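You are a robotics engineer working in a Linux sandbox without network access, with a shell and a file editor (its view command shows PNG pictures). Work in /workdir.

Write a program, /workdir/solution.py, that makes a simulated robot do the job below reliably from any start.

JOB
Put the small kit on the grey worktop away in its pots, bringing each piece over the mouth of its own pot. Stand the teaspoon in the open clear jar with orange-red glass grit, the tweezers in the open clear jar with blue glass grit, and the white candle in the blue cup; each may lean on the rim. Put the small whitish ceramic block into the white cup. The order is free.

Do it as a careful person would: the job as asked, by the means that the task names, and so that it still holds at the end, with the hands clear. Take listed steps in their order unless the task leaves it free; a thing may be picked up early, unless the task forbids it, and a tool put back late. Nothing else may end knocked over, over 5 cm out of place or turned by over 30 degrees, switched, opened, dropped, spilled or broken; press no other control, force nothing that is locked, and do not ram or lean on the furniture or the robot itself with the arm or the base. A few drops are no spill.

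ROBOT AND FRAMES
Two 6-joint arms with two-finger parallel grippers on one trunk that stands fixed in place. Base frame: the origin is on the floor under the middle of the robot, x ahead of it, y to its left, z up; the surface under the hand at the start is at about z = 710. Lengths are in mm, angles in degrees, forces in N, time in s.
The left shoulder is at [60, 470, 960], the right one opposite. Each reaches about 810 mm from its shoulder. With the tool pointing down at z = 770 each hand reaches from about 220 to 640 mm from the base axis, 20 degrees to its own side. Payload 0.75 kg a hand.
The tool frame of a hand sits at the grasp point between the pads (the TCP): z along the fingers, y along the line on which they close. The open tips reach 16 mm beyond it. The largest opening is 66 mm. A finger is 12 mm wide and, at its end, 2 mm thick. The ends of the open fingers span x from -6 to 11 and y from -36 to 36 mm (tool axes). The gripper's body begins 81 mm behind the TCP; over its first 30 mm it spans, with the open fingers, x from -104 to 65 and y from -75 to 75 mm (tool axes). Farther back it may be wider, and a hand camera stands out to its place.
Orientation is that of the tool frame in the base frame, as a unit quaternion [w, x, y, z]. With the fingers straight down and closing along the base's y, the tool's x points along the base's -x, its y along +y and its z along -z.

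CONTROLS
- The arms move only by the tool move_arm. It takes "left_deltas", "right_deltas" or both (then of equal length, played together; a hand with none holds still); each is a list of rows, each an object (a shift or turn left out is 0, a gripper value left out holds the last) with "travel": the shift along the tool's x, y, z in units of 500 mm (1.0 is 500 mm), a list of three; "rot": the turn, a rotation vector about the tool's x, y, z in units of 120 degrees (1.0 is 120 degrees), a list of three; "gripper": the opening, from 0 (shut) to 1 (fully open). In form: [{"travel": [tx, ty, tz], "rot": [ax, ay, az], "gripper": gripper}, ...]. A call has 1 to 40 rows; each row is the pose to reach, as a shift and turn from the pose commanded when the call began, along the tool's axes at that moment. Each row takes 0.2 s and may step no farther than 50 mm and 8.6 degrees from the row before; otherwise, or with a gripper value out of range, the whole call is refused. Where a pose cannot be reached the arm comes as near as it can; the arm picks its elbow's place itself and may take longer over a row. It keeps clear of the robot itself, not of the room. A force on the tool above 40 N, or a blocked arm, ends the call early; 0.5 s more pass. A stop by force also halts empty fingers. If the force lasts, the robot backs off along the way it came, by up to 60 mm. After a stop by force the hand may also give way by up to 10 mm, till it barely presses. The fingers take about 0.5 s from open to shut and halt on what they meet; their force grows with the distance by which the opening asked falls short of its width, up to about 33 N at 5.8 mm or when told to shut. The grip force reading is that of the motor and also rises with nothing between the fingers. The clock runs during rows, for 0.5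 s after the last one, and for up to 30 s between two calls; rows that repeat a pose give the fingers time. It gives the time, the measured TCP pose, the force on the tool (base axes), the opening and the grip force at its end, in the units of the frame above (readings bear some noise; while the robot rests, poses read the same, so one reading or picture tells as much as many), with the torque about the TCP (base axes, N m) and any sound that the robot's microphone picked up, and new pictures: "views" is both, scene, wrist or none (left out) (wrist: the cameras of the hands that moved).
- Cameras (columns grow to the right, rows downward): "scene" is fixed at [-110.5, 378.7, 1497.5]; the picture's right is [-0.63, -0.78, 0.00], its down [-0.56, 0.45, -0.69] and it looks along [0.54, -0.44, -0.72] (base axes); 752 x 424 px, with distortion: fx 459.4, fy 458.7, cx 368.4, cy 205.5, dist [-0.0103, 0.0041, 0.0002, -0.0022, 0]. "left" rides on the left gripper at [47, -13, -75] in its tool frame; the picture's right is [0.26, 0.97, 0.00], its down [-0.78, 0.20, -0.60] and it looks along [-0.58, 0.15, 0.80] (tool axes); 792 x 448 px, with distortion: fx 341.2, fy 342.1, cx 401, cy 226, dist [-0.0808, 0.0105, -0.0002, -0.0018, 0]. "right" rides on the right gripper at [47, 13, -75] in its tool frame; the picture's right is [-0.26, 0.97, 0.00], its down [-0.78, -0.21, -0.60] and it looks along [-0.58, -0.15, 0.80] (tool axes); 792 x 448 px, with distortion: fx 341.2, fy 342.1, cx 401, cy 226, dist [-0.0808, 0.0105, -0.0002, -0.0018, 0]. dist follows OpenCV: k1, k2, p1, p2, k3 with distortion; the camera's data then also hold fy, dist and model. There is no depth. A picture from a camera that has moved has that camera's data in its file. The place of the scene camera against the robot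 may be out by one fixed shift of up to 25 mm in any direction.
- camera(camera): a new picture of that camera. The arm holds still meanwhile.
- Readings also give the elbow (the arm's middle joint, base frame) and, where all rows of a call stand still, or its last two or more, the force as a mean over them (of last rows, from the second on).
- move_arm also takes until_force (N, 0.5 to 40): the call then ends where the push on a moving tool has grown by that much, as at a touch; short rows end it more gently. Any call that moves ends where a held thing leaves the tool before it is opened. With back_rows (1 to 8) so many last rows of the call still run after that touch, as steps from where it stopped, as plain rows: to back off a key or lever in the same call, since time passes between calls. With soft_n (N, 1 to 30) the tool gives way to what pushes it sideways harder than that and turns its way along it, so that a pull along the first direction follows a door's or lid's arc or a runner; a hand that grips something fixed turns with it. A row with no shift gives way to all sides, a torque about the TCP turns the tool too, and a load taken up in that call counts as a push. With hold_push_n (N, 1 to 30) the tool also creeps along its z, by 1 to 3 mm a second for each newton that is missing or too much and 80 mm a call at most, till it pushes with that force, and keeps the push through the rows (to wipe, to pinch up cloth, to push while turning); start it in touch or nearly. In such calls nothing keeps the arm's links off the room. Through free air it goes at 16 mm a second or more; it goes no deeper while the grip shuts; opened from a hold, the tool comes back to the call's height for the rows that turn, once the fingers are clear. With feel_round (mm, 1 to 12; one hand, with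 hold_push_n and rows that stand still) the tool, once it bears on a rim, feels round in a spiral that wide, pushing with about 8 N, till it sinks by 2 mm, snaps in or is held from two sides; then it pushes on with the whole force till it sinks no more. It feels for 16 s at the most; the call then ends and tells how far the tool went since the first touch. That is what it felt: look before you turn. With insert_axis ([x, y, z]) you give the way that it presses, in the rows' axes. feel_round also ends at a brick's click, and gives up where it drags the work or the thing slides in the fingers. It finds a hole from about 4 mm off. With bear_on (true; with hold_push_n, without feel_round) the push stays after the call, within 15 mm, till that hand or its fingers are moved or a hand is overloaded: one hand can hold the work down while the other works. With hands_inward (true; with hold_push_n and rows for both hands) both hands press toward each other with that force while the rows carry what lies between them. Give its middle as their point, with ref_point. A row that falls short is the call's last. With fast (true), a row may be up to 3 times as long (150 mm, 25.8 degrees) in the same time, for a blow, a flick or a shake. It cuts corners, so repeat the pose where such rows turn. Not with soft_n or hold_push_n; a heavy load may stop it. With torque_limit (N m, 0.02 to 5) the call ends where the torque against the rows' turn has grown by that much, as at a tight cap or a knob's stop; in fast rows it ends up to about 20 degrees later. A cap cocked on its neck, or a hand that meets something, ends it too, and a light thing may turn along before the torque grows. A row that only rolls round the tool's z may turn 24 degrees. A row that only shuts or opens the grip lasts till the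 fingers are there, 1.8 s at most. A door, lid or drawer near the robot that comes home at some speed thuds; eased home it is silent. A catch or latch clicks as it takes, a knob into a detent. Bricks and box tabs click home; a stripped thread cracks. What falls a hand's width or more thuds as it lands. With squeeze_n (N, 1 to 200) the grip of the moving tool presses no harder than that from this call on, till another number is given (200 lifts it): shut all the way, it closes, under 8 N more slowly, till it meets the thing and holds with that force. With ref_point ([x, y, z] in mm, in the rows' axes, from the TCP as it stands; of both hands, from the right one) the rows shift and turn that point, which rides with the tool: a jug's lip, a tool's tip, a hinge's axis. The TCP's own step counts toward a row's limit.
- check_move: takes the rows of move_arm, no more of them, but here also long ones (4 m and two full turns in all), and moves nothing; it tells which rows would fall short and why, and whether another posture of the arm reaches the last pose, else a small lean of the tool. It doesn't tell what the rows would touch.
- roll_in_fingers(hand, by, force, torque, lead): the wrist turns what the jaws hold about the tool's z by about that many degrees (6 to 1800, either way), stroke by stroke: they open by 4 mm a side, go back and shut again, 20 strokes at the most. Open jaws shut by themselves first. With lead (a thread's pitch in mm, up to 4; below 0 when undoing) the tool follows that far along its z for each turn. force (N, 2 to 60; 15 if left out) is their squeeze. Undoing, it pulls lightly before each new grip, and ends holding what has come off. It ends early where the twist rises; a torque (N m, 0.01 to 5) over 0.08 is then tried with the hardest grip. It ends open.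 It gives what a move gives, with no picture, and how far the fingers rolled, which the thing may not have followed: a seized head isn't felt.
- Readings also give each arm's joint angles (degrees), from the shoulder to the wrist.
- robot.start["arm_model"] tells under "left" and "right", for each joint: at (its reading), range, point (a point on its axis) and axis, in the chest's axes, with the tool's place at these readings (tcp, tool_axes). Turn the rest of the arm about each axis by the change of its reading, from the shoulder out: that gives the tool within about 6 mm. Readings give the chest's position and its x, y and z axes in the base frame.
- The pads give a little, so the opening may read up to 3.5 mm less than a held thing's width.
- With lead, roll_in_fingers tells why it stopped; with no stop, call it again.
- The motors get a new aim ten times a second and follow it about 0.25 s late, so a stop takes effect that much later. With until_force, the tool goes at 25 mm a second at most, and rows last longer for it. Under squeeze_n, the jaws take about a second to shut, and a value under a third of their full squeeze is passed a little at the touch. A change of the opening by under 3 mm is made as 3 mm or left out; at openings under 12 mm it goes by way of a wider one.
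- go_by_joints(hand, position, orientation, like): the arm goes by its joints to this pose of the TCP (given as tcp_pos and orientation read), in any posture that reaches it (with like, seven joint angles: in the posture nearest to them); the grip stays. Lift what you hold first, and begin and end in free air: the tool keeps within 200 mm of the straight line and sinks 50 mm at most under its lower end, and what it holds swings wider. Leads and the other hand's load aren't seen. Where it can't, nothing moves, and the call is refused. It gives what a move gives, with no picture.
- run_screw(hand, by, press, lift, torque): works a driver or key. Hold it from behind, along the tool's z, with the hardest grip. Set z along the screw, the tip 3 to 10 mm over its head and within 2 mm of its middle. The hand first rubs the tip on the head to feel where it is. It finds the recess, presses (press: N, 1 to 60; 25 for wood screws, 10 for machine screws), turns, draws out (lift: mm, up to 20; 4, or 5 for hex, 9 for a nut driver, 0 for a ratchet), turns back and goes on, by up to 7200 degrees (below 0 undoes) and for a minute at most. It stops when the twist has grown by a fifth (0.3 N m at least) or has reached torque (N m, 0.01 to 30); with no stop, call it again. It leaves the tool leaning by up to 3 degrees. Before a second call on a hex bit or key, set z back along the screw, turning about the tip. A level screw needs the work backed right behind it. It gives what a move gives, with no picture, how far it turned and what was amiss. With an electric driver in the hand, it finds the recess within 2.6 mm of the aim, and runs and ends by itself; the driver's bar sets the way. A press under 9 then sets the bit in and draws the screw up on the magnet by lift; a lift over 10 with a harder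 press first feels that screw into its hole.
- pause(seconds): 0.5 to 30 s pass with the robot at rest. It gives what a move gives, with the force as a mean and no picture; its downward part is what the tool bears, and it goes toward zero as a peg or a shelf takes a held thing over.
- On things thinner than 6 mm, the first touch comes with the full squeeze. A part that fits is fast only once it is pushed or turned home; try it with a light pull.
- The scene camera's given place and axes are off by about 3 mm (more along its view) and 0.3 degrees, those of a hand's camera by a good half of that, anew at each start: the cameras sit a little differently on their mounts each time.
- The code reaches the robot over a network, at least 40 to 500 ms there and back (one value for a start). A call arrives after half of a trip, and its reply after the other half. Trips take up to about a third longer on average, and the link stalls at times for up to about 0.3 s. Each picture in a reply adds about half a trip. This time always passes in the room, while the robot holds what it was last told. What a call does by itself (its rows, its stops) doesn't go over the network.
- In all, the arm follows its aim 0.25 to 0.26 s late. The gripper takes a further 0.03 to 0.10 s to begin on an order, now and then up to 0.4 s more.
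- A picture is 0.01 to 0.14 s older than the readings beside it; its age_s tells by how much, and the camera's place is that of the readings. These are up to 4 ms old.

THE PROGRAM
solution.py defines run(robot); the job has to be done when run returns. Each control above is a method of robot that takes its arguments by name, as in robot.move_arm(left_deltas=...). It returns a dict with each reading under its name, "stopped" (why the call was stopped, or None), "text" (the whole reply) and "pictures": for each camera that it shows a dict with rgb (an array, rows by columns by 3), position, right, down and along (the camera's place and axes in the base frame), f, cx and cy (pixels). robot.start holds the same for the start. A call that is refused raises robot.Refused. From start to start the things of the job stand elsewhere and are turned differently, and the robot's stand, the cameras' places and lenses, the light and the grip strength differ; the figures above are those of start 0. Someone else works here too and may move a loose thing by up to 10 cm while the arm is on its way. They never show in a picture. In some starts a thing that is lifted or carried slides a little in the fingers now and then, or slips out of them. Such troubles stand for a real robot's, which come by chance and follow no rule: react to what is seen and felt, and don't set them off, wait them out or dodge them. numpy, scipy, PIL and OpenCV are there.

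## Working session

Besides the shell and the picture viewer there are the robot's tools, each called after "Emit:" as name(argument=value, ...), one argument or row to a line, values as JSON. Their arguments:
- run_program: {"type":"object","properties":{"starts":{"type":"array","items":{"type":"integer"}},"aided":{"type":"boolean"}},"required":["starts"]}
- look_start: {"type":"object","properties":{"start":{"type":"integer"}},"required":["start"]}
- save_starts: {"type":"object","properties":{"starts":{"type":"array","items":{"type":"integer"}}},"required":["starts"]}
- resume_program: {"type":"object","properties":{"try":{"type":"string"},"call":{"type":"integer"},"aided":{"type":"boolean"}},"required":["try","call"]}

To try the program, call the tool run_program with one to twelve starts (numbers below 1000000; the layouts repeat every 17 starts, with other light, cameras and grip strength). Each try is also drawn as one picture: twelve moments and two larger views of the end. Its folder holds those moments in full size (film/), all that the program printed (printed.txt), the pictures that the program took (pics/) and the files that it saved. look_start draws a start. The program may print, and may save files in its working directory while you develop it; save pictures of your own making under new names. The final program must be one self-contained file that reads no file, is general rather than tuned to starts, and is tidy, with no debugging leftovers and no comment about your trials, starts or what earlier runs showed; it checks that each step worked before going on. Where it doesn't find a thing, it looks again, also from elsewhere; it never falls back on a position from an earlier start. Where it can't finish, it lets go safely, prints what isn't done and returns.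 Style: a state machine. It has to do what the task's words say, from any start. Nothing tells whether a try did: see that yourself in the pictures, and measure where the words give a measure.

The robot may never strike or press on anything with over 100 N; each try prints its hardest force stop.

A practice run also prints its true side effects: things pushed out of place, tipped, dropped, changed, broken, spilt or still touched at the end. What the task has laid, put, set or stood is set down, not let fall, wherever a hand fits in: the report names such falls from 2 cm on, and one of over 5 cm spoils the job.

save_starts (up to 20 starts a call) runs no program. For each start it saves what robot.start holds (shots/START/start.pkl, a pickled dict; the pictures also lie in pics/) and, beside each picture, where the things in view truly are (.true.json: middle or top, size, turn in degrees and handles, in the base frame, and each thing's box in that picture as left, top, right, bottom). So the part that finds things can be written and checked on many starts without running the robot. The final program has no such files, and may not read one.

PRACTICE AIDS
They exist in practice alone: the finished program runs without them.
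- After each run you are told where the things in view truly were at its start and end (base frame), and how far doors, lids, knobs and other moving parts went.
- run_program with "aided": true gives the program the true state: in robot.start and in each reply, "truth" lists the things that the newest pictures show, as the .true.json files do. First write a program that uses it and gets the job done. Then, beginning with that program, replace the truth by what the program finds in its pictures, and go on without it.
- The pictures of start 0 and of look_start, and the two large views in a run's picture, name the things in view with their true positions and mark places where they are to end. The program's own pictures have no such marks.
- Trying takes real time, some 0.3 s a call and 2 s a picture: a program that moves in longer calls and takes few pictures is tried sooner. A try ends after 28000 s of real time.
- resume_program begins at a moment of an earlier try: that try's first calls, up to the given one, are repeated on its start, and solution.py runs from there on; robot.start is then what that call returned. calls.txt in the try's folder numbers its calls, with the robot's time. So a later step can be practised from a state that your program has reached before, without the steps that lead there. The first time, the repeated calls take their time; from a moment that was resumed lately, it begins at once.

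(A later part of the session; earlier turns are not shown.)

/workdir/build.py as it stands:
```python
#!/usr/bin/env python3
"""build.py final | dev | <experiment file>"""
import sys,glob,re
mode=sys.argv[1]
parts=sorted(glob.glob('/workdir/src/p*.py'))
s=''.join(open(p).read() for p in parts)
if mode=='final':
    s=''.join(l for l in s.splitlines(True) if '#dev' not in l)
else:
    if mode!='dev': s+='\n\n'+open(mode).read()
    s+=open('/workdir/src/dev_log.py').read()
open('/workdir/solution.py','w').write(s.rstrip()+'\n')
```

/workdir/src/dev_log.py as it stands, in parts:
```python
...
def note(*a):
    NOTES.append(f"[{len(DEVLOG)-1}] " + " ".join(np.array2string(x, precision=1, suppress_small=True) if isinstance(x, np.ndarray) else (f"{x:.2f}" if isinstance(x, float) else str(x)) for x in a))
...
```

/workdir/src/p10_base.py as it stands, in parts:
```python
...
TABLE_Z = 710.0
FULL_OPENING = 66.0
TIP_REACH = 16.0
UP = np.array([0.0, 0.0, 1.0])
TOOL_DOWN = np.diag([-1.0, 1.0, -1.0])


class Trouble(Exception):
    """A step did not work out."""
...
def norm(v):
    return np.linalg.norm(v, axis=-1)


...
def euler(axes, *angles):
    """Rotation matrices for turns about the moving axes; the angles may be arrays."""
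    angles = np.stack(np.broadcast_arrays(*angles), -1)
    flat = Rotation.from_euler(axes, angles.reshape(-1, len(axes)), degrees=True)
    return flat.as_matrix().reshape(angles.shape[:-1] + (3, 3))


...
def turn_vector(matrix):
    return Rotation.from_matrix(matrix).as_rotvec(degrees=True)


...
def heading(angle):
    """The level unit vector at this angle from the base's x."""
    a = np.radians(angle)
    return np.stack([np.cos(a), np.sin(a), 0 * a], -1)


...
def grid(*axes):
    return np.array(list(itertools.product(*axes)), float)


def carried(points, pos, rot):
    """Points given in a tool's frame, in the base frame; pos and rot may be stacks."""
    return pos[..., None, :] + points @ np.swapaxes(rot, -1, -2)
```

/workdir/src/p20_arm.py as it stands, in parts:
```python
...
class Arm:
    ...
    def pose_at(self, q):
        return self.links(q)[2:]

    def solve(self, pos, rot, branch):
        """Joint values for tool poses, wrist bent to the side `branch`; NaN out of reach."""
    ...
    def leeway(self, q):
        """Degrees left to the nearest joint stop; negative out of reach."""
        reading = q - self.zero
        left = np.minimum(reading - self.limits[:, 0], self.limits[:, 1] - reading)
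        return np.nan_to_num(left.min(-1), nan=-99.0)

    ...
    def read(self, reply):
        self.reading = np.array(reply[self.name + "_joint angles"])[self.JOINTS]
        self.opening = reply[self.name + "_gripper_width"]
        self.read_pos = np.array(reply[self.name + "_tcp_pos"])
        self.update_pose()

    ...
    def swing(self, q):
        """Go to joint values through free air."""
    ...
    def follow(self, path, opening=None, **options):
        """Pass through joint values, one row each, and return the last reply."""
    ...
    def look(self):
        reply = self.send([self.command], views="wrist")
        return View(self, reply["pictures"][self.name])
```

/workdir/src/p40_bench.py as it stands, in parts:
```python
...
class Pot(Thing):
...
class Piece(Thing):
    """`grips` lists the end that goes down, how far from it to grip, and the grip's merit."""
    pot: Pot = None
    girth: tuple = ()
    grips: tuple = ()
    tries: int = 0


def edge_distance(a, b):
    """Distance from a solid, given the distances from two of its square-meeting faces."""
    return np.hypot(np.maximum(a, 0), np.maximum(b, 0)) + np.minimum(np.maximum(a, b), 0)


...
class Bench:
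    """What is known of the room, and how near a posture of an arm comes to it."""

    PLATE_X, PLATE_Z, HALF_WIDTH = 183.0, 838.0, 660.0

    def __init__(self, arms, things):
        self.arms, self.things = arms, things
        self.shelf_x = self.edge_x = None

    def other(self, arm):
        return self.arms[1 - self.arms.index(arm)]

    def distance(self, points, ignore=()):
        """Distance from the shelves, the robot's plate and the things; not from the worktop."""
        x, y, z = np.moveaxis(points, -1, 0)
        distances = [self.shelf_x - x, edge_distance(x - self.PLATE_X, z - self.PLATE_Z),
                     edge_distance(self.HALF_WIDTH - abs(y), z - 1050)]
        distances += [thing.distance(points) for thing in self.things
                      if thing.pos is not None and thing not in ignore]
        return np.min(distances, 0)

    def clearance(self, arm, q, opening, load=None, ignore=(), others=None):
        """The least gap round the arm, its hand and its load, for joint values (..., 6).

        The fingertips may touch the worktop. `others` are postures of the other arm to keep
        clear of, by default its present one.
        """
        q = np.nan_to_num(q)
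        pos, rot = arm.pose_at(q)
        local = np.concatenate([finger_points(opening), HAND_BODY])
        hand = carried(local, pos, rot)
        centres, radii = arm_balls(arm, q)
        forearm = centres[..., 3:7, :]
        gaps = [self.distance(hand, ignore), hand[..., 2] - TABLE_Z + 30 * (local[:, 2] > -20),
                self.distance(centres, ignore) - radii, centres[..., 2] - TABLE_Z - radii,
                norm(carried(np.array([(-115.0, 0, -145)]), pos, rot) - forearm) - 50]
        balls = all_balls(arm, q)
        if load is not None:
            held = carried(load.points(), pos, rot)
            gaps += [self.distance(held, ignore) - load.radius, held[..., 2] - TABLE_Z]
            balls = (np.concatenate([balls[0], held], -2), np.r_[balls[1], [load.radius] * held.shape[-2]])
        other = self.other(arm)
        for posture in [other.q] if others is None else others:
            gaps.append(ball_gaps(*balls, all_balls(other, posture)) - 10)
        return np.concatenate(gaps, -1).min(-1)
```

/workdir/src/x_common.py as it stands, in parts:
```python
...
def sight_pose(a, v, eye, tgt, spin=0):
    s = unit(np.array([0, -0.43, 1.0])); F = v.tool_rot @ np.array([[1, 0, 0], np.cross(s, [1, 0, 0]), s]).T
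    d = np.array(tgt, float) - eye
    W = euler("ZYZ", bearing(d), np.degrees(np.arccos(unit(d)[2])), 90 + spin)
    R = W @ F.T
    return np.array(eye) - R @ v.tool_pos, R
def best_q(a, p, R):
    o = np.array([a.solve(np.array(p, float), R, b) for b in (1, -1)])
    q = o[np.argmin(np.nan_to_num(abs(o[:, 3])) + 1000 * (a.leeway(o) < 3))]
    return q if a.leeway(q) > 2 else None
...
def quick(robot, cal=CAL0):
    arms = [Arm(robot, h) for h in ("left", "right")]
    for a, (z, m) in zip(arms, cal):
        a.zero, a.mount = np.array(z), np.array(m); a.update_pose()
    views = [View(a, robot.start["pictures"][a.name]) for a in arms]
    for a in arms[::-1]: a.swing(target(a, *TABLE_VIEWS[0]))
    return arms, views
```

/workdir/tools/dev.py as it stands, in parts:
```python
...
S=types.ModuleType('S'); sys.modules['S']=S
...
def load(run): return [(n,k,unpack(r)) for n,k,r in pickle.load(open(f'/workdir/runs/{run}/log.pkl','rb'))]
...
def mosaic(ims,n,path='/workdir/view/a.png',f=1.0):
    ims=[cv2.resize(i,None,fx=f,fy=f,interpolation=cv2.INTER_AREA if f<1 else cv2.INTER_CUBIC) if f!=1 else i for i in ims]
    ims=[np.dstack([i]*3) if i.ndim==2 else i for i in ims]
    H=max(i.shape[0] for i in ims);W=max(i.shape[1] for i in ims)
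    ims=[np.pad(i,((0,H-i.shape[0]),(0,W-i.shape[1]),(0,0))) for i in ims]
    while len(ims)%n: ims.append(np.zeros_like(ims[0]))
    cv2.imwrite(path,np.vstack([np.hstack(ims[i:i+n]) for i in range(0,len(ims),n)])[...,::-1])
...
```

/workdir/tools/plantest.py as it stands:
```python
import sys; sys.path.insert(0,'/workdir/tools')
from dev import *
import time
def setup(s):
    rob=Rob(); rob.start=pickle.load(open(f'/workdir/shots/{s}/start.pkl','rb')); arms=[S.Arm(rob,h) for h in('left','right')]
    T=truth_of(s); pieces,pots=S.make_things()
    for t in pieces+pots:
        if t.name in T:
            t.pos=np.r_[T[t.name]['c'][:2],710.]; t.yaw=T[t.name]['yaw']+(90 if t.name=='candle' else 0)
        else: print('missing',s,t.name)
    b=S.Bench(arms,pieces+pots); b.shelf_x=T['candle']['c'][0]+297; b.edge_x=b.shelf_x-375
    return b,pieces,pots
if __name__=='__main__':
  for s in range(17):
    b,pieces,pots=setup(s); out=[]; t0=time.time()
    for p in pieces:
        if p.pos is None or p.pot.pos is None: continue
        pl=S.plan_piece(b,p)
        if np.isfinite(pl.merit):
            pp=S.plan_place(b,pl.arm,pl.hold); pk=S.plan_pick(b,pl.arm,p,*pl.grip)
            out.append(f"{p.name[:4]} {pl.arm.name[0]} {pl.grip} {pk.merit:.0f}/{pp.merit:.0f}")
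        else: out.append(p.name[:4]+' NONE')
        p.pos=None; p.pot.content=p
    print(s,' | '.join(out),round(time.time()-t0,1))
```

```bash
cd /workdir && python3 - <<'E'
import re
s=open('src/p40_bench.py').read()
s=s.replace('''    """`grips` lists the end that goes down, how far from it to grip, and the grip's merit."""
    pot: Pot = None
    girth: tuple = ()
    grips: tuple = ()
    tries: int = 0
''','''    """`girth` bounds the opening of a good grip. `grips` lead straight to the pot; `shifts`
    only serve to lay the piece elsewhere. The first of the grips is the best."""
    pot: Pot = None
    girth: tuple = ()
    grips: np.ndarray = None
    shifts: np.ndarray = None
    tries: int = 0

    @property
    def standing(self):
        return self.height > self.length
''')
s=s.replace("PLATE_X, PLATE_Z, HALF_WIDTH = 183.0","PLATE_X, PLATE_Z, HALF_WIDTH = 178.0")
s=s.replace('''        x, y, z = np.moveaxis(points, -1, 0)
        distances = [self.shelf_x - x, edge_distance(x - self.PLATE_X, z - self.PLATE_Z),
                     edge_distance(self.HALF_WIDTH - abs(y), z - 1050)]
''','''        x, y, z = np.moveaxis(points, -1, 0)
        distances = [self.shelf_x - x, self.plate_distance(points),
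                     edge_distance(self.HALF_WIDTH - abs(y), z - 1050)]
''')
s=s.replace('''    def distance(self, points, ignore=()):
        """Distance from the shelves''','''    def plate_distance(self, points):
        return edge_distance(points[..., 0] - self.PLATE_X, points[..., 2] - self.PLATE_Z)

    def distance(self, points, ignore=()):
        """Distance from the shelves''')
s=s.replace('''        gaps = [self.distance(hand, ignore), hand[..., 2] - TABLE_Z + 30 * (local[:, 2] > -20),
''','''        gaps = [self.distance(hand, ignore), hand[..., 2] - TABLE_Z + 50 * (local[:, 2] > -20),
                self.plate_distance(carried(local, *arm.pose_at(q - arm.zero))),
''')
open('src/p40_bench.py','w').write(s)
E
cat > src/p50_plan.py <<'E'
# ------------------------------------------------------------------ planning

@dataclass
class Hold:
    """How a piece sits in a hand: its foot and the way from its top to its foot, in tool axes."""
    piece: Piece
    foot: np.ndarray
    axis: np.ndarray

    @property
    def radius(self):
        return self.piece.width / 2

    @property
    def length(self):
        return max(self.piece.length, self.piece.height)

    def points(self):
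        return self.foot - np.linspace(0, self.length, 9)[:, None] * self.axis

    def upright(self, foot, yaw):
        """The tool's pose that stands the piece on this point."""
        tilt = np.degrees(np.arctan2(self.axis[0], self.axis[2]))
        rot = euler("Z", yaw) @ TOOL_DOWN @ euler("Y", -tilt)
        return foot - rot @ self.foot, rot


@dataclass
class Plan:
    """A straight move down, as postures from its top to its end, and how good it is."""
    merit: float = -np.inf
    arm: Arm = None
    postures: np.ndarray = None
    grip: np.ndarray = None


def grasp_poses(piece, grips, middle=None, yaw=None):
    """The tool's poses for grips, and the foot and axis of the piece in the base frame.

    A grip is a row of: which end is the foot, the distance from the foot, the tool's tilt
    toward the foot, its lean to the side, whether it is turned half round, and a penalty.
    """
    middle, yaw = (piece.pos, piece.yaw) if middle is None else (middle, yaw)
    end, reach, tilt, lean, flip, _ = np.moveaxis(grips, -1, 0)
    yaw = yaw + end * (90 if piece.standing else 180)
    rot = euler("Z", yaw + 180) @ TOOL_DOWN @ euler("XYZ", lean, tilt, 180 * flip)
    if piece.standing:
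        return middle + reach[..., None] * UP, rot, middle, -UP
    axis = heading(yaw)
    foot = middle + axis * piece.length / 2 + UP * piece.height / 2
    tips = carried(FINGERTIPS * [1, piece.girth[1] / 2, 1], np.zeros(3), rot)
    pos = foot - reach[..., None] * axis - tips.mean(-2)
    pos[..., 2] = TABLE_Z - tips[..., 2].min(-1)
    return pos, rot, foot, axis


def hold_for(piece, grip):
    pos, rot, foot, axis = grasp_poses(piece, grip, UP * TABLE_Z, 0.0)
    return Hold(piece, (foot - pos) @ rot, axis @ rot)


def rate(bench, arm, pos, rot, height, opening, ignore):
    """Merits and postures for straight moves down to these poses from `height` above them.

    The merit is the clearance in mm, less some points for a posture near a joint's stop,
    a stretched elbow or a straight wrist.
    """
    line = pos[:, None] + np.array([height, height / 2, 0])[:, None] * UP
    q = np.stack([arm.solve(line, rot[:, None], branch) for branch in (1, -1)], 1)
    with np.errstate(invalid="ignore"):
        bend = np.minimum(abs(q[..., 4]), abs(q[..., 4] - arm.zero[4]))
        ease = np.min([arm.leeway(q) - 4, 2 * (bend - 8), q[..., 2] - arm.crank - 22], 0).min(-1)
        ease = np.minimum(ease, 30 - abs(np.diff(q, axis=2)).max((2, 3)))
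        ease = np.nan_to_num(ease, nan=-1.0) - 1e-3 * abs(np.nan_to_num(q[:, :, 0, 3]))
    branch = np.argmax(np.minimum(ease, 16) - abs(np.nan_to_num(q[:, :, 0, 3])) / 30 - 99 * (ease < 0), 1)
    q, ease = q[np.arange(len(q)), branch], ease[np.arange(len(q)), branch]
    gap = np.zeros(len(q))
    if (ease > 0).any():
        gap[ease > 0] = bench.clearance(arm, q[ease > 0][:, ::2], opening, ignore=ignore, others=()).min(-1)
    merit = np.minimum(gap, 20) + 0.1 * np.minimum(gap, 50) + 0.3 * np.minimum(ease - 16, 0)
    return np.where(gap > 3, merit, -np.inf), q


def rate_grips(bench, arm, piece, grips, middle=None, yaw=None):
    pos, rot, _, _ = grasp_poses(piece, grips, middle, yaw)
    merit, q = rate(bench, arm, pos, rot, HOVER, piece.girth[1] + GAPE, [piece])
    return merit - grips[..., 5], q


def plan_place(bench, arm, hold):
    """From over the pot's mouth down to its floor."""
    piece, pot = hold.piece, hold.piece.pot
    pos, rot = hold.upright(pot.pos + pot.floor * UP, np.arange(0.0, 360.0, 10.0))
    merit, q = rate(bench, arm, pos, rot, pot.height + OVER_RIM, piece.girth[1] + GAPE,
                    [piece, pot] if piece.standing else [piece])
    return Plan(merit.max(), arm, q[np.argmax(merit)])


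def plan_pick(bench, piece):
    """The best pick, judged together with the placing that its hold allows."""
    best = Plan()
    for arm in bench.arms:
        merits, postures = rate_grips(bench, arm, piece, piece.grips)
        for k in np.argsort(-merits):
            if merits[k] <= best.merit:
                break
            grip = piece.grips[k]
            merit = min(merits[k], plan_place(bench, arm, hold_for(piece, grip)).merit - grip[5])
            if merit > best.merit:
                best = Plan(merit, arm, postures[k], grip)
    return best


def plan_shift(bench, piece):
    """The best pick that only serves to lay the piece elsewhere."""
    plans = []
    for arm in bench.arms:
        merits, postures = rate_grips(bench, arm, piece, piece.shifts)
        k = np.argmax(merits)
        plans.append(Plan(merits[k], arm, postures[k], piece.shifts[k]))
    return max(plans, key=lambda plan: plan.merit)


def plan_lay(bench, arm, piece, grip):
    """Where to lay a held piece so that it can be gripped well; also returns its place and yaw."""
    spots = grid(np.arange(bench.edge_x + 50, bench.shelf_x - 60, 35), np.arange(-525, 526, 35),
                 np.arange(0, 360, 30))
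    middle, yaw = np.c_[spots[:, :2], np.full(len(spots), TABLE_Z)], spots[:, 2]
    body = middle[:, None] + heading(yaw)[:, None] * np.linspace(-0.5, 0.5, 5)[:, None] * piece.length
    room = np.minimum(bench.distance(body, [piece]), body[..., 0] - bench.edge_x).min(1)
    cost = norm(middle - arm.pos) / 40 + np.maximum(70 - room, 0) / 5
    keep = [k for k in np.argsort(cost) if room[k] > 30][:400]
    middle, yaw, cost = middle[keep], yaw[keep], cost[keep]
    merits, postures = rate_grips(bench, arm, piece, np.tile(grip, (len(keep), 1)), middle, yaw)
    again = np.full(len(keep), -np.inf)
    for other, flip in itertools.product(bench.arms, (0, 1)):
        best = np.r_[piece.grips[0, :4], flip, 0]
        placing = plan_place(bench, other, hold_for(piece, best)).merit
        if placing > 10:
            picking, _ = rate_grips(bench, other, piece, np.tile(best, (len(keep), 1)), middle, yaw)
            again = np.maximum(again, np.minimum(picking, placing))
    total = np.minimum(merits + grip[5], 18) + np.clip(again, -20, 22) - cost
    k = np.argmax(total)
    return Plan(merits[k], arm, postures[k], grip), middle[k], yaw[k]


def route(bench, arm, goal, load=None, ignore=()):
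    """Postures that lead to the goal through free air, by way of up to two others."""
    def gaps(a, b):
        q = np.linspace(a, b, int(abs(b - a).max() / 4) + 2)
        gap = bench.clearance(arm, q, arm.opening, load, ignore)
        return np.minimum(gap, arm.pose_at(q)[0][:, 2] - TABLE_Z - 40)

    needed = min(22, gaps(arm.q, arm.q).min() - 3, gaps(goal, goal).min() - 3)
    if gaps(arm.q, goal).min() >= needed:
        return [goal]
    chance = np.random.default_rng(0)
    spread = np.array([15, 20, 20, 30, 30, 30]) * chance.random((1500, 1)) * 2
    ways = arm.q + chance.random((1500, 1)) * (goal - arm.q) + chance.normal(size=(1500, 6)) * spread
    ways = ways[(arm.leeway(ways) > 5) & (bench.clearance(arm, ways, arm.opening, load, ignore) > needed + 5)]
    weights = np.array([3, 3, 3, 1, 1, 0.5])
    ways = ways[np.argsort(norm((ways - arm.q) * weights) + norm((ways - goal) * weights))]
    firsts, lasts = [], []
    for way in ways[:250]:
        first, last = gaps(arm.q, way).min() >= needed, gaps(way, goal).min() >= needed
        if first and last:
            return [way, goal]
        firsts += [way] * int(first)
        lasts += [way] * int(last)
    for a, b in itertools.product(firsts[:12], lasts[:12]):
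        if gaps(a, b).min() >= needed:
            return [a, b, goal]
    raise Trouble(f"no free way for the {arm.name} arm")


def travel(bench, arm, goal, load=None, ignore=()):
    for way in route(bench, arm, goal, load, ignore):
        legs = int((abs(way - arm.q) / [35, 35, 35, 70, 60, 100]).max()) + 1
        for q in np.linspace(arm.q, way, legs + 1)[1:]:
            arm.swing(q)


def grip_table(ends, reaches, tilts, leans, weights):
    """All grips of these values; each list begins with its best, and straying from it costs."""
    rows = grid(ends, reaches, tilts, leans, (0, 1))
    return np.c_[rows, abs(rows[:, :4] - rows[0, :4]) @ weights]


def make_things():
    jar, cup = dict(mouth=29, floor=4), dict(mouth=33, floor=5)
    orange, blue = Pot("orange jar", 67, 67, 114, **jar), Pot("blue jar", 67, 67, 114, **jar)
    blue_cup, white_cup = Pot("blue cup", 76, 76, 56, **cup), Pot("white cup", 76, 76, 56, **cup)
    tilts = (0, -10, 10, -20, 20, -30, 30)
    pieces = [
        Piece("tweezers", 159, 18, 5, pot=blue, girth=(3, 12),
              grips=grip_table((0, 1), (132,), (15, 10, 20, 25, 30), (0,), (6, 0, 0.2, 0)),
              shifts=grip_table((0,), (95, 75, 115, 55, 132), tilts, (0,), (0, 0.05, 0.2, 0))),
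        Piece("teaspoon", 140, 29, 14, pot=orange, girth=(3, 12),
              grips=grip_table((0,), (127,), (25, 15, 20, 30, 35), (0,), (0, 0, 0.2, 0)),
              shifts=grip_table((0,), (70, 55, 90, 110), tilts, (0,), (0, 0.05, 0.2, 0))),
        Piece("block", 37, 37, 50, pot=white_cup, girth=(22, 28),
              grips=grip_table((0, 1), (48,), tilts, (0,), (0, 0, 0.2, 0)),
              shifts=grip_table((0, 1), (44,), tilts + (-45, 45), (0,), (0, 0, 0.2, 0))),
        Piece("candle", 134, 18, 18, pot=blue_cup, girth=(13, 20),
              grips=grip_table((0,), (85, 75, 100), (25, 5, 10, 15, 20, 35), (0, -12, 12), (0, 0.03, 0.1, 0.15)),
              shifts=grip_table((0,), (65, 45, 85, 30), tilts, (0, -12, 12), (0, 0.05, 0.1, 0.15)))]
    return pieces, [orange, blue, blue_cup, white_cup]


E
python3 - <<'E'
s=open('/workdir/src/p10_base.py').read()
s=s.replace("TIP_REACH = 16.0\n","HOVER = 90.0\nOVER_RIM = 18.0\nGAPE = 18.0\n")
s=s.replace("TOOL_DOWN = np.diag([-1.0, 1.0, -1.0])\n","TOOL_DOWN = np.diag([-1.0, 1.0, -1.0])\nFINGERTIPS = np.array([(x, y, 17.0) for x in (-4.0, 7.0) for y in (-1.0, 1.0)])\n")
open('/workdir/src/p10_base.py','w').write(s)
s=open('/workdir/tools/plantest.py').read()
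s=s[:s.index("if __name__")]+'''
if __name__=='__main__':
  for s in range(17):
    b,pieces,pots=setup(s); out=[]; t0=time.time()
    for p in pieces:
        if p.pos is None or p.pot.pos is None: continue
        pl=S.plan_pick(b,p)
        o=p.name[:4]+(f" {pl.arm.name[0]}{pl.grip[:5].astype(int)} {pl.merit:.0f}" if pl.arm else ' NONE')
        if pl.merit<10:
            sh=S.plan_shift(b,p); o+=f" SHIFT {sh.arm.name[0]}{sh.grip[:5].astype(int)} {sh.merit:.0f}"
            if sh.merit>-99:
                sh.arm.pos=p.pos+[0,0,100]
                la,m,y=S.plan_lay(b,sh.arm,p,sh.grip); p.pos,p.yaw=m,y; pl=S.plan_pick(b,p); o+=f" ->{m[:2].astype(int)} {y:.0f} lay {la.merit:.0f} then {pl.merit:.0f}"
        out.append(' '.join(o.split()))
        p.pos=None; p.pot.content=p
    print(s,' | '.join(out),round(time.time()-t0,1))
'''
s=s.replace("        else: print('missing',s,t.name)","        else: t.pos=np.array({12:[530,200,710.],13:[498,106,710.]}[s])")
open('/workdir/tools/plantest.py','w').write(s)
E
python3 tools/plantest.py
```

```text
0 twee l[ 0 132 20 0 1] 18 | teas l[ 0 127 25 0 0] 13 | bloc r[ 0 48 10 0 0] 22 | cand l[ 0 85 25 12 1] 19 0.3
1 twee l[ 0 132 15 0 0] 13 | teas r[ 0 127 25 0 1] 13 | bloc r[ 1 48 0 0 1] 25 | cand l[ 0 85 25 12 1] 21 0.2
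2 twee NONE SHIFT l[ 0 95 0 0 0] -inf | teas r[ 0 127 20 0 1] 10 SHIFT r[ 0 70 0 0 0] 24 ->[ 395 -175] 300 lay 25 then 13 | bloc r[ 0 48 0 0 0] 25 | cand l[ 0 85 25 12 1] 21 0.5
3 twee l[ 0 132 20 0 1] 18 | teas l[ 0 127 25 0 1] 13 | bloc r[ 1 48 0 0 1] 23 | cand l[ 0 75 35 -12 1] 18 0.2
4 twee l[ 0 132 15 0 0] 16 | teas r[ 0 127 25 0 0] 5 SHIFT l[ 0 110 0 0 0] 9 ->[310 140] 270 lay 17 then 13 | bloc r[ 1 48 0 0 0] 25 | cand l[ 0 75 25 12 1] 7 SHIFT l[ 0 65 0 0 1] 25 ->[310 315] 270 lay 24 then 22 0.8
5 twee l[ 1 132 10 0 1] -2 SHIFT l[ 0 95 0 0 1] 24 ->[310 35] 270 lay 25 then 18 | teas r[ 0 127 25 0 1] 13 | bloc r[ 1 48 0 0 1] 25 | cand l[ 0 75 25 12 1] 9 SHIFT l[ 0 65 0 0 1] 25 ->[310 280] 270 lay 25 then 22 1.0
6 twee l[ 0 132 15 0 1] 14 | teas NONE SHIFT r[ 0 55 0 0 0] 23 ->[310 -70] 270 lay 24 then 13 | bloc r[ 0 48 10 0 0] 21 | cand l[ 0 75 25 12 1] 7 SHIFT l[ 0 65 0 0 1] 25 ->[310 315] 90 lay 24 then 23 1.0
7 twee l[ 0 132 20 0 0] 18 | teas NONE SHIFT r[ 0 90 0 0 1] 21 ->[295 -70] 120 lay 18 then 13 | bloc r[ 0 48 0 0 1] 25 | cand NONE SHIFT l[ 0 30 0 0 1] 23 ->[295 280] 90 lay 22 then 23 0.7
8 twee l[ 0 132 15 0 1] 16 | teas NONE SHIFT l[ 0 55 0 0 1] 20 ->[310 0] 90 lay 22 then 13 | bloc r[ 0 48 10 0 0] 21 | cand l[ 0 75 25 12 1] 7 SHIFT l[ 0 65 0 0 1] 25 ->[310 315] 270 lay 25 then 22 0.8
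9 twee l[ 1 132 10 0 1] -7 SHIFT l[ 0 95 0 0 1] 19 ->[380 245] 0 lay 19 then 18 | teas l[ 0 127 25 0 0] 13 | bloc r[ 0 48 0 0 0] 25 | cand l[ 0 75 25 12 1] 7 SHIFT l[ 0 65 0 0 1] 25 ->[310 315] 270 lay 24 then 22 0.8
10 twee l[ 0 132 20 0 1] 18 | teas NONE SHIFT l[ 0 55 0 0 1] 21 ->[310 70] 90 lay 18 then 13 | bloc r[ 0 48 0 0 0] 25 | cand l[ 0 75 25 12 1] 7 SHIFT l[ 0 65 0 0 1] 25 ->[310 315] 270 lay 25 then 22 0.8
11 twee l[ 0 132 15 0 1] 10 SHIFT l[ 0 55 -10 0 0] 9 ->[500 420] 330 lay 17 then 18 | teas r[ 0 127 25 0 1] 13 | bloc r[ 0 48 10 0 0] 22 | cand l[ 0 85 25 12 1] 19 0.6
12 twee l[ 0 132 20 0 1] 18 | teas r[ 0 127 25 0 0] 13 | bloc r[ 0 48 -10 0 1] 21 | cand l[ 0 85 25 12 1] 21 0.2
13 twee l[ 1 132 20 0 1] 12 | teas r[ 0 127 25 0 0] 13 | bloc r[ 0 48 0 0 0] 21 | cand l[ 0 85 25 12 1] 19 0.3
14 twee NONE SHIFT l[ 0 75 0 0 0] 4 ->[450 420] 330 lay 23 then 16 | teas r[ 0 127 15 0 1] 7 SHIFT r[ 0 70 0 0 1] 22 ->[ 345 -105] 90 lay 23 then 13 | bloc r[ 0 48 0 0 0] 25 | cand l[ 0 75 25 12 1] 7 SHIFT l[ 0 65 0 0 1] 25 ->[310 315] 270 lay 25 then 22 1.2
15 twee NONE SHIFT l[ 0 55 0 0 0] 13 ->[380 420] 150 lay 23 then 18 | teas l[ 0 127 15 0 1] 3 SHIFT l[ 0 90 0 0 1] 21 ->[380 35] 0 lay 21 then 13 | bloc r[ 0 48 0 0 1] 23 | cand l[ 0 75 25 12 1] 7 SHIFT l[ 0 65 0 0 1] 22 ->[310 385] 270 lay 22 then 23 1.1
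16 twee NONE SHIFT l[ 0 95 0 0 1] 22 ->[380 525] 150 lay 25 then 18 | teas l[ 0 127 25 0 0] 11 | bloc r[ 1 48 -10 0 1] 17 | cand l[ 0 75 25 12 1] 5 SHIFT l[ 0 65 0 0 1] 25 ->[310 385] 270 lay 25 then 23 0.6
```

```bash
cd /workdir && python3 - <<'E'
s=open('/workdir/src/p50_plan.py').read()
s=s.replace("shifts=grip_table((0,), (95, 75, 115, 55, 132), tilts, (0,), (0, 0.05, 0.2, 0))","shifts=grip_table((0,), (95, 75, 115, 55, 132), tilts, leans, (0, 0.05, 0.2, 0.5))")
s=s.replace("shifts=grip_table((0,), (70, 55, 90, 110), tilts, (0,), (0, 0.05, 0.2, 0))","shifts=grip_table((0,), (70, 55, 90, 110), tilts, leans, (0, 0.05, 0.2, 0.4))")
s=s.replace("tilts, (0, -12, 12), (0, 0.05, 0.1, 0.15))","tilts, leans, (0, 0.05, 0.1, 0.15))")
s=s.replace("    tilts = (0, -10, 10, -20, 20, -30, 30)\n","    tilts, leans = (0, -10, 10, -20, 20, -30, 30), (0, -10, 10, -20, 20)\n")
open('/workdir/src/p50_plan.py','w').write(s)
E
python3 tools/plantest.py | grep -E "^(2|11|14) "
cat > src/x_try1.py <<'E'
exec(open("/dev/null").read())
E
cat src/x_common.py > src/x_try1.py; cat >> src/x_try1.py <<'E'
def tr(robot, names):
    out=[]
    for t in robot.last.get("truth") or []:
        if any(n in t["name"] for n in names): out.append((t["name"], t.get("centre"), t.get("yaw"), t.get("tilt"), t.get("z")))
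    return out
def run(robot):
    arms, views = quick(robot)
    pieces, pots = make_things()
    P = {"tweezers": (394,130,-108), "teaspoon": (320,-46,-102), "block": (416,-239,-169), "candle": (353,330,0),
         "orange jar": (486,-21,0), "blue jar": (535,119,0), "blue cup": (514,292,0), "white cup": (533,-159,0)}
    for t in pieces + pots:
        t.pos = np.array([*P[t.name][:2], 710.]); t.yaw = P[t.name][2]
    bench = Bench(arms, pieces + pots); bench.shelf_x = 650; bench.edge_x = 275
    home = {a: a.q.copy() for a in arms}
    for piece in pieces:
        plan = plan_pick(bench, piece); arm = plan.arm; obs = bench.other(arm)
        note(piece.name, arm.name, plan.grip, plan.merit)
        arm.grip(piece.girth[1] + GAPE)
        travel(bench, arm, plan.postures[0])
        pos, rot, _, _ = grasp_poses(piece, plan.grip)
        arm.look()
        arm.follow(arm.line(pos + 12 * UP, rot)); note("above", arm.pos - pos)
        press = 4 if piece.height < 15 else -2
        arm.follow(arm.line(pos - press * UP, rot, 3)); note("down", arm.pos - pos, turn_vector(arm.rot @ rot.T))
        arm.look()
        arm.grip(0); note("shut", arm.opening, arm.pos - pos)
        hold = hold_for(piece, plan.grip); piece.pos = None
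        arm.follow(arm.line(pos + HOVER * UP, rot)); arm.look(); note("lifted", arm.opening, tr(robot, [piece.name, "post"]))
        place = plan_place(bench, arm, hold)
        travel(bench, arm, place.postures[0], hold)
        p1, r1 = arm.pose_at(place.postures[-1])
        # observer
        tgt = piece.pot.pos + [0, 0, 130]
        best = None
        for az in range(0, 360, 15):
            for dist in (260, 340):
                for spin in range(0, 360, 45):
                    eye = tgt + dist * (heading(az) * 0.85 + 0.53 * UP)
                    q = best_q(obs, *sight_pose(obs, views[arms.index(obs)], eye, tgt, spin))
                    side = abs(heading(az) @ r1[:, 1])
                    if q is None or side < 0.6: continue
                    g = bench.clearance(obs, q, 66, others=place.postures)
                    sc = min(g, 40) + min(obs.leeway(q), 20) - abs(side - 0.8) * 50 - abs(q[3]) / 10 - dist / 50
                    if best is None or sc > best[0]: best = (sc, q)
        travel(bench, obs, best[1]); obs.grip(66); obs.look(); note("hover", tr(robot, [piece.name, "post"]), "expect foot", arm.pos + arm.rot @ hold.foot)
        arm.follow(arm.line(p1 + 30 * UP, r1)); note("in", arm.pos - p1)
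        arm.follow(arm.line(p1 + 2 * UP, r1, 4)); note("floor", arm.pos - p1)
        obs.look(); note("floor", tr(robot, [piece.name, "post"]))
        arm.grip(piece.girth[1] + GAPE); robot.pause(seconds=1.0)
        obs.look(); note("open", tr(robot, [piece.name, "post"]))
        arm.follow(arm.line(p1 + 90 * UP, r1)); piece.pot.content = piece
        robot.pause(seconds=1.0)
        obs.look(); note("left", tr(robot, [piece.name, "post"]))
        travel(bench, obs, home[obs]); travel(bench, arm, home[arm])
E
./build.py src/x_try1.py; python3 -c "
import json;print(json.load(open('/workdir/shots/0/pics/000_scene.true.json'))['things'][:3])"
```

```text
2 twee NONE SHIFT r[ 0 132 30 -20 0] 2 ->[360 105] 90 lay -0 then 17 | teas r[ 0 127 20 0 1] 10 SHIFT r[ 0 70 0 0 0] 24 ->[ 395 -175] 300 lay 25 then 13 | bloc r[ 0 48 0 0 0] 25 | cand l[ 0 85 25 12 1] 21 0.9
11 twee l[ 0 132 15 0 1] 10 SHIFT l[ 0 95 0 -10 1] 13 ->[500 420] 330 lay 18 then 18 | teas r[ 0 127 25 0 1] 13 | bloc r[ 0 48 10 0 0] 22 | cand l[ 0 85 25 12 1] 19 0.7
14 twee NONE SHIFT l[ 0 75 0 0 0] 4 ->[450 420] 330 lay 23 then 16 | teas r[ 0 127 15 0 1] 7 SHIFT r[ 0 70 0 0 1] 22 ->[ 345 -105] 90 lay 23 then 13 | bloc r[ 0 48 0 0 0] 25 | cand l[ 0 75 25 12 1] 7 SHIFT l[ 0 65 0 0 1] 25 ->[310 315] 270 lay 25 then 22 1.3
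[{'name': 'teaspoon', 'centre': [320.0, -46.0, 717.0], 'size': [140.0, 29.0, 14.0], 'yaw': -102.0, 'tilt': 0, 'foot_top_z': [710.0, 724.0], 'handles': [[324.0, -27.0, 717.0]], 'box': [370, 241, 428, 270]}, {'name': 'jar use orange', 'top': [486.0, -21.0, 714.0], 'size': [40.0, 40.0], 'yaw': -41.0}, {'name': 'tweezers', 'centre': [394.0, 130.0, 711.0], 'size': [159.0, 18.0, 2.0], 'yaw': -108.0, 'tilt': 0, 'foot_top_z': [710.0, 712.0], 'box': [272, 267, 347, 293]}]
```

```bash
cd /workdir && sed -i 's/t.get("z")/t.get("foot_top_z")/' src/x_try1.py && ./build.py src/x_try1.py
```

```text
(no output)
```

Emit:
run_program(
  starts=[0],
  aided=true,
)

```text
start 0: the program ran to its end; ended at 209 s after 124 calls; force stops 1, the hardest at 43 N; side effects: none; picture: runs/007_start0/film.png
truly, at the start (base frame, mm): teaspoon middle [320.0, -46.0, 717.0], turned -102.0 degrees; jar use orange top [486.0, -21.0, 714.0], turned -41.0 degrees; tweezers middle [394.0, 130.0, 711.0], turned -108.0 degrees; jar use blue top [535.0, 119.0, 714.0], turned 84.0 degrees; spare candle middle [353.0, 330.0, 719.0], turned -90.0 degrees; cup top [514.0, 292.0, 714.0], turned 98.0 degrees; tall kiln post middle [416.0, -239.0, 735.0], turned -169.0 degrees; mixing cup middle [533.0, -159.0, 738.0], turned 73.0 degrees; frit jar middle [486.0, -21.0, 767.0], turned -41.0 degrees; frit stock jar middle [699.0, 310.0, 1065.0], turned -84.0 degrees; frit stock jar middle [704.0, 229.0, 1065.0], turned -82.0 degrees; jar lid middle [700.0, 239.0, 968.0], turned -109.0 degrees; jar lid middle [699.0, 310.0, 1117.0], turned -84.0 degrees; jar lid middle [701.0, 318.0, 968.0], turned -98.0 degrees; frit stock jar middle [693.0, 154.0, 1065.0], turned -104.0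 degrees; jar lid middle [704.0, 229.0, 1117.0], turned -82.0 degrees
truly, at the end (base frame, mm): teaspoon middle [497.0, -27.0, 788.0], turned -166.0 degrees; jar use orange top [486.0, -21.0, 714.0], turned -41.0 degrees; tweezers middle [434.0, 119.0, 711.0], turned -134.0 degrees; jar use blue top [535.0, 119.0, 714.0], turned 84.0 degrees; spare candle middle [518.0, 288.0, 781.0], turned 22.0 degrees; tall kiln post middle [527.0, -163.0, 739.0], turned 60.0 degrees; mixing cup middle [532.0, -159.0, 738.0], turned 74.0 degrees; jar lid middle [701.0, 397.0, 1117.0], turned -89.0 degrees; frit stock jar middle [701.0, 397.0, 1065.0], turned -89.0 degrees; frit stock jar middle [700.0, 324.0, 1213.0], turned -88.0 degrees; powder stock jar middle [704.0, -333.0, 1137.0], turned -108.0 degrees; jar lid middle [693.0, -293.0, 1012.0], turned -86.0 degrees; powder stock jar middle [701.0, -259.0, 1137.0], turned -105.0 degrees; powder stock jar middle [704.0, -413.0, 1137.0], turned -111.0 degrees; frit stock jar middle [700.0, 411.0, 1213.0], turned -103.0 degrees; jar lid middle [704.0, 229.0, 1117.0], turned -82.0 degrees
truly, parts that move: tweezers arm turns from 0 (shut) to 4 (open) degrees: -0 at the start, -0 to -0 on the way, -0 at the end
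```

```bash
cd /workdir && cat runs/007_start0/notes.txt | cut -c1-330; cat > /tmp/a.py <<'E'
import sys; sys.path.insert(0,'/workdir/tools')
from dev import *
log=load('007_start0'); arms,g=views(log); V=list(g)[2:]
print([(v.i,v.arm.name) for v in V])
mosaic([v.rgb for v in V[:14]],4,f=0.5)
E
python3 /tmp/a.py
```

```text
[2] tweezers left [  0. 132.  20.   0.   1.   1.] 17.51
[7] above [-0.2 -0.8 11.5]
[8] down [ 0.4 -1.5 -0. ] [-0.2 -0.1 -0.4]
[10] STOPPED move_arm stopped in row 1 (left hand): the force on the tool passed its limit at 43 N (the readings are from after the stop); the commanded pose is now the measured one
[10] shut 23.80 [-0.9 -1.6  0.2]
[12] lifted 23.80 [('tweezers', [434.0, 119.0, 711.0], -134.0, 0, [710.0, 712.0]), ('tall kiln post', [416.0, -239.0, 735.0], -169.0, 0, [710.0, 760.0]), ('tweezers arm', [425.0, 111.0, 715.0], None, None, None)]
[20] hover [('tweezers', [434.0, 119.0, 711.0], -134.0, 0, [710.0, 712.0]), ('tall kiln post', [416.0, -239.0, 735.0], -169.0, 0, [710.0, 760.0])] expect foot [533.8 118.8 844.1]
[21] in [-0.5 -0.2 29.5]
[22] floor [-0.5 -0.4  1.6]
[23] floor [('tweezers', [434.0, 119.0, 711.0], -134.0, 0, [710.0, 712.0]), ('tall kiln post', [416.0, -239.0, 735.0], -169.0, 0, [710.0, 760.0]), ('tweezers arm', [425.0, 111.0, 715.0], None, None, None)]
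[26] open [('tweezers', [434.0, 119.0, 711.0], -134.0, 0, [710.0, 712.0]), ('tall kiln post', [416.0, -239.0, 735.0], -169.0, 0, [710.0, 760.0]), ('tweezers arm', [425.0, 111.0, 715.0], None, None, None)]
[29] left [('tweezers', [434.0, 119.0, 711.0], -134.0, 0, [710.0, 712.0]), ('tall kiln post', [416.0, -239.0, 735.0], -169.0, 0, [710.0, 760.0])]
[34] teaspoon left [  0. 127.  25.   0.   0.   0.] 13.21
[39] above [-1.5 -1.4 11.7]
[40] down [-0.3 -1.4 -1.9] [-0.3 -0.3 -0.5]
[42] shut 8.00 [-1.2 -3.4 -2.1]
[44] lifted 8.00 [('teaspoon', [321.0, -44.0, 806.0], -101.0, 1, [798.0, 814.0]), ('tall kiln post', [416.0, -239.0, 735.0], -169.0, 0, [710.0, 760.0])]
[52] hover [('teaspoon', [483.0, -28.0, 919.0], -83.0, 90, [849.0, 989.0]), ('tall kiln post', [416.0, -239.0, 735.0], -169.0, 0, [710.0, 760.0])] expect foot [484.1 -20.8 843.6]
[53] in [-1.5  0.  26. ]
[54] floor [-0.7 -0.9  2.2]
[55] floor [('teaspoon', [483.0, -29.0, 793.0], -83.0, 90, [722.0, 863.0]), ('tall kiln post', [416.0, -239.0, 735.0], -169.0, 0, [710.0, 760.0])]
[58] open [('teaspoon', [496.0, -31.0, 791.0], 176.0, 78, [721.0, 861.0]), ('tall kiln post', [416.0, -239.0, 735.0], -169.0, 0, [710.0, 760.0])]
[61] left [('teaspoon', [496.0, -30.0, 790.0], 179.0, 78, [720.0, 860.0]), ('tall kiln post', [416.0, -239.0, 735.0], -169.0, 0, [710.0, 760.0])]
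[66] block right [ 0. 48. 10.  0.  0.  2.] 21.83
[70] above [-2.  -0.9 11.8]
[71] down [1.7 3.  3.6] [ 0.3 -0.3  0.2]
[73] shut 25.00 [2.3 4.1 3.2]
[75] lifted 25.00 [('tall kiln post', [413.0, -241.0, 821.0], -169.0, 1, [796.0, 847.0])]
[81] hover [('tall kiln post', [530.0, -162.0, 811.0], 60.0, 1, [786.0, 837.0])] expect foot [ 533.6 -157.4  790.2]
[82] in [-1.4  0.4 28.8]
[83] floor [-0.4  0.6  2.6]
[84] floor [('tall kiln post', [528.0, -164.0, 739.0], 60.0, 0, [714.0, 764.0])]
[87] open [('tall kiln post', [528.0, -163.0, 739.0], 59.0, 0, [714.0, 764.0])]
[90] left [('tall kiln post', [527.0, -163.0, 739.0], 60.0, 0, [714.0, 764.0])]
[94] candle left [ 0.  85.  25.  12.   1.   1.8] 19.35
[99] above [ 0.5 -2.6 10.8]
[100] down [-0.3  0.   3. ] [-0.2 -0.1  0.1]
[102] shut 16.20 [-0.5  0.7  1.6]
[104] lifted 16.20 [('spare candle', [354.0, 325.0, 807.0], -90.0, 90, [798.0, 816.0]), ('tall kiln post', [527.0, -163.0, 739.0], 60.0, 0, [714.0, 764.0])]
[111] hover [('spare candle', [517.0, 287.0, 854.0], 21.0, 1, [787.0, 921.0]), ('tall kiln post', [527.0, -163.0, 739.0], 60.0, 0, [714.0, 764.0])] expect foot [513.9 292.4 788.4]
[112] in [ 0.4  1.5 28.9]
[113] floor [0.7 1.  1. ]
[114] floor [('spare candle', [518.0, 287.0, 782.0], 22.0, 1, [715.0, 849.0]), ('tall kiln post', [527.0, -163.0, 739.0], 60.0, 0, [714.0, 764.0])]
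[117] open [('spare candle', [518.0, 288.0, 781.0], 22.0, 0, [714.0, 848.0]), ('tall kiln post', [527.0, -163.0, 739.0], 60.0, 0, [714.0, 764.0])]
[120] left [('spare candle', [518.0, 288.0, 781.0], 22.0, 0, [714.0, 848.0]), ('tall kiln post', [527.0, -163.0, 739.0], 60.0, 0, [714.0, 764.0])]
[(6, 'left'), (9, 'left'), (12, 'left'), (20, 'right'), (23, 'right'), (26, 'right'), (29, 'right'), (38, 'left'), (41, 'left'), (44, 'left'), (52, 'right'), (55, 'right'), (58, 'right'), (61, 'right'), (69, 'right'), (72, 'right'), (75, 'right'), (81, 'left'), (84, 'left'), (87, 'left'), (90, 'left'), (98, 'left'), (101, 'left'), (104, 'left'), (111, 'right'), (114, 'right'), (117, 'right'), (120, 'right')]
```

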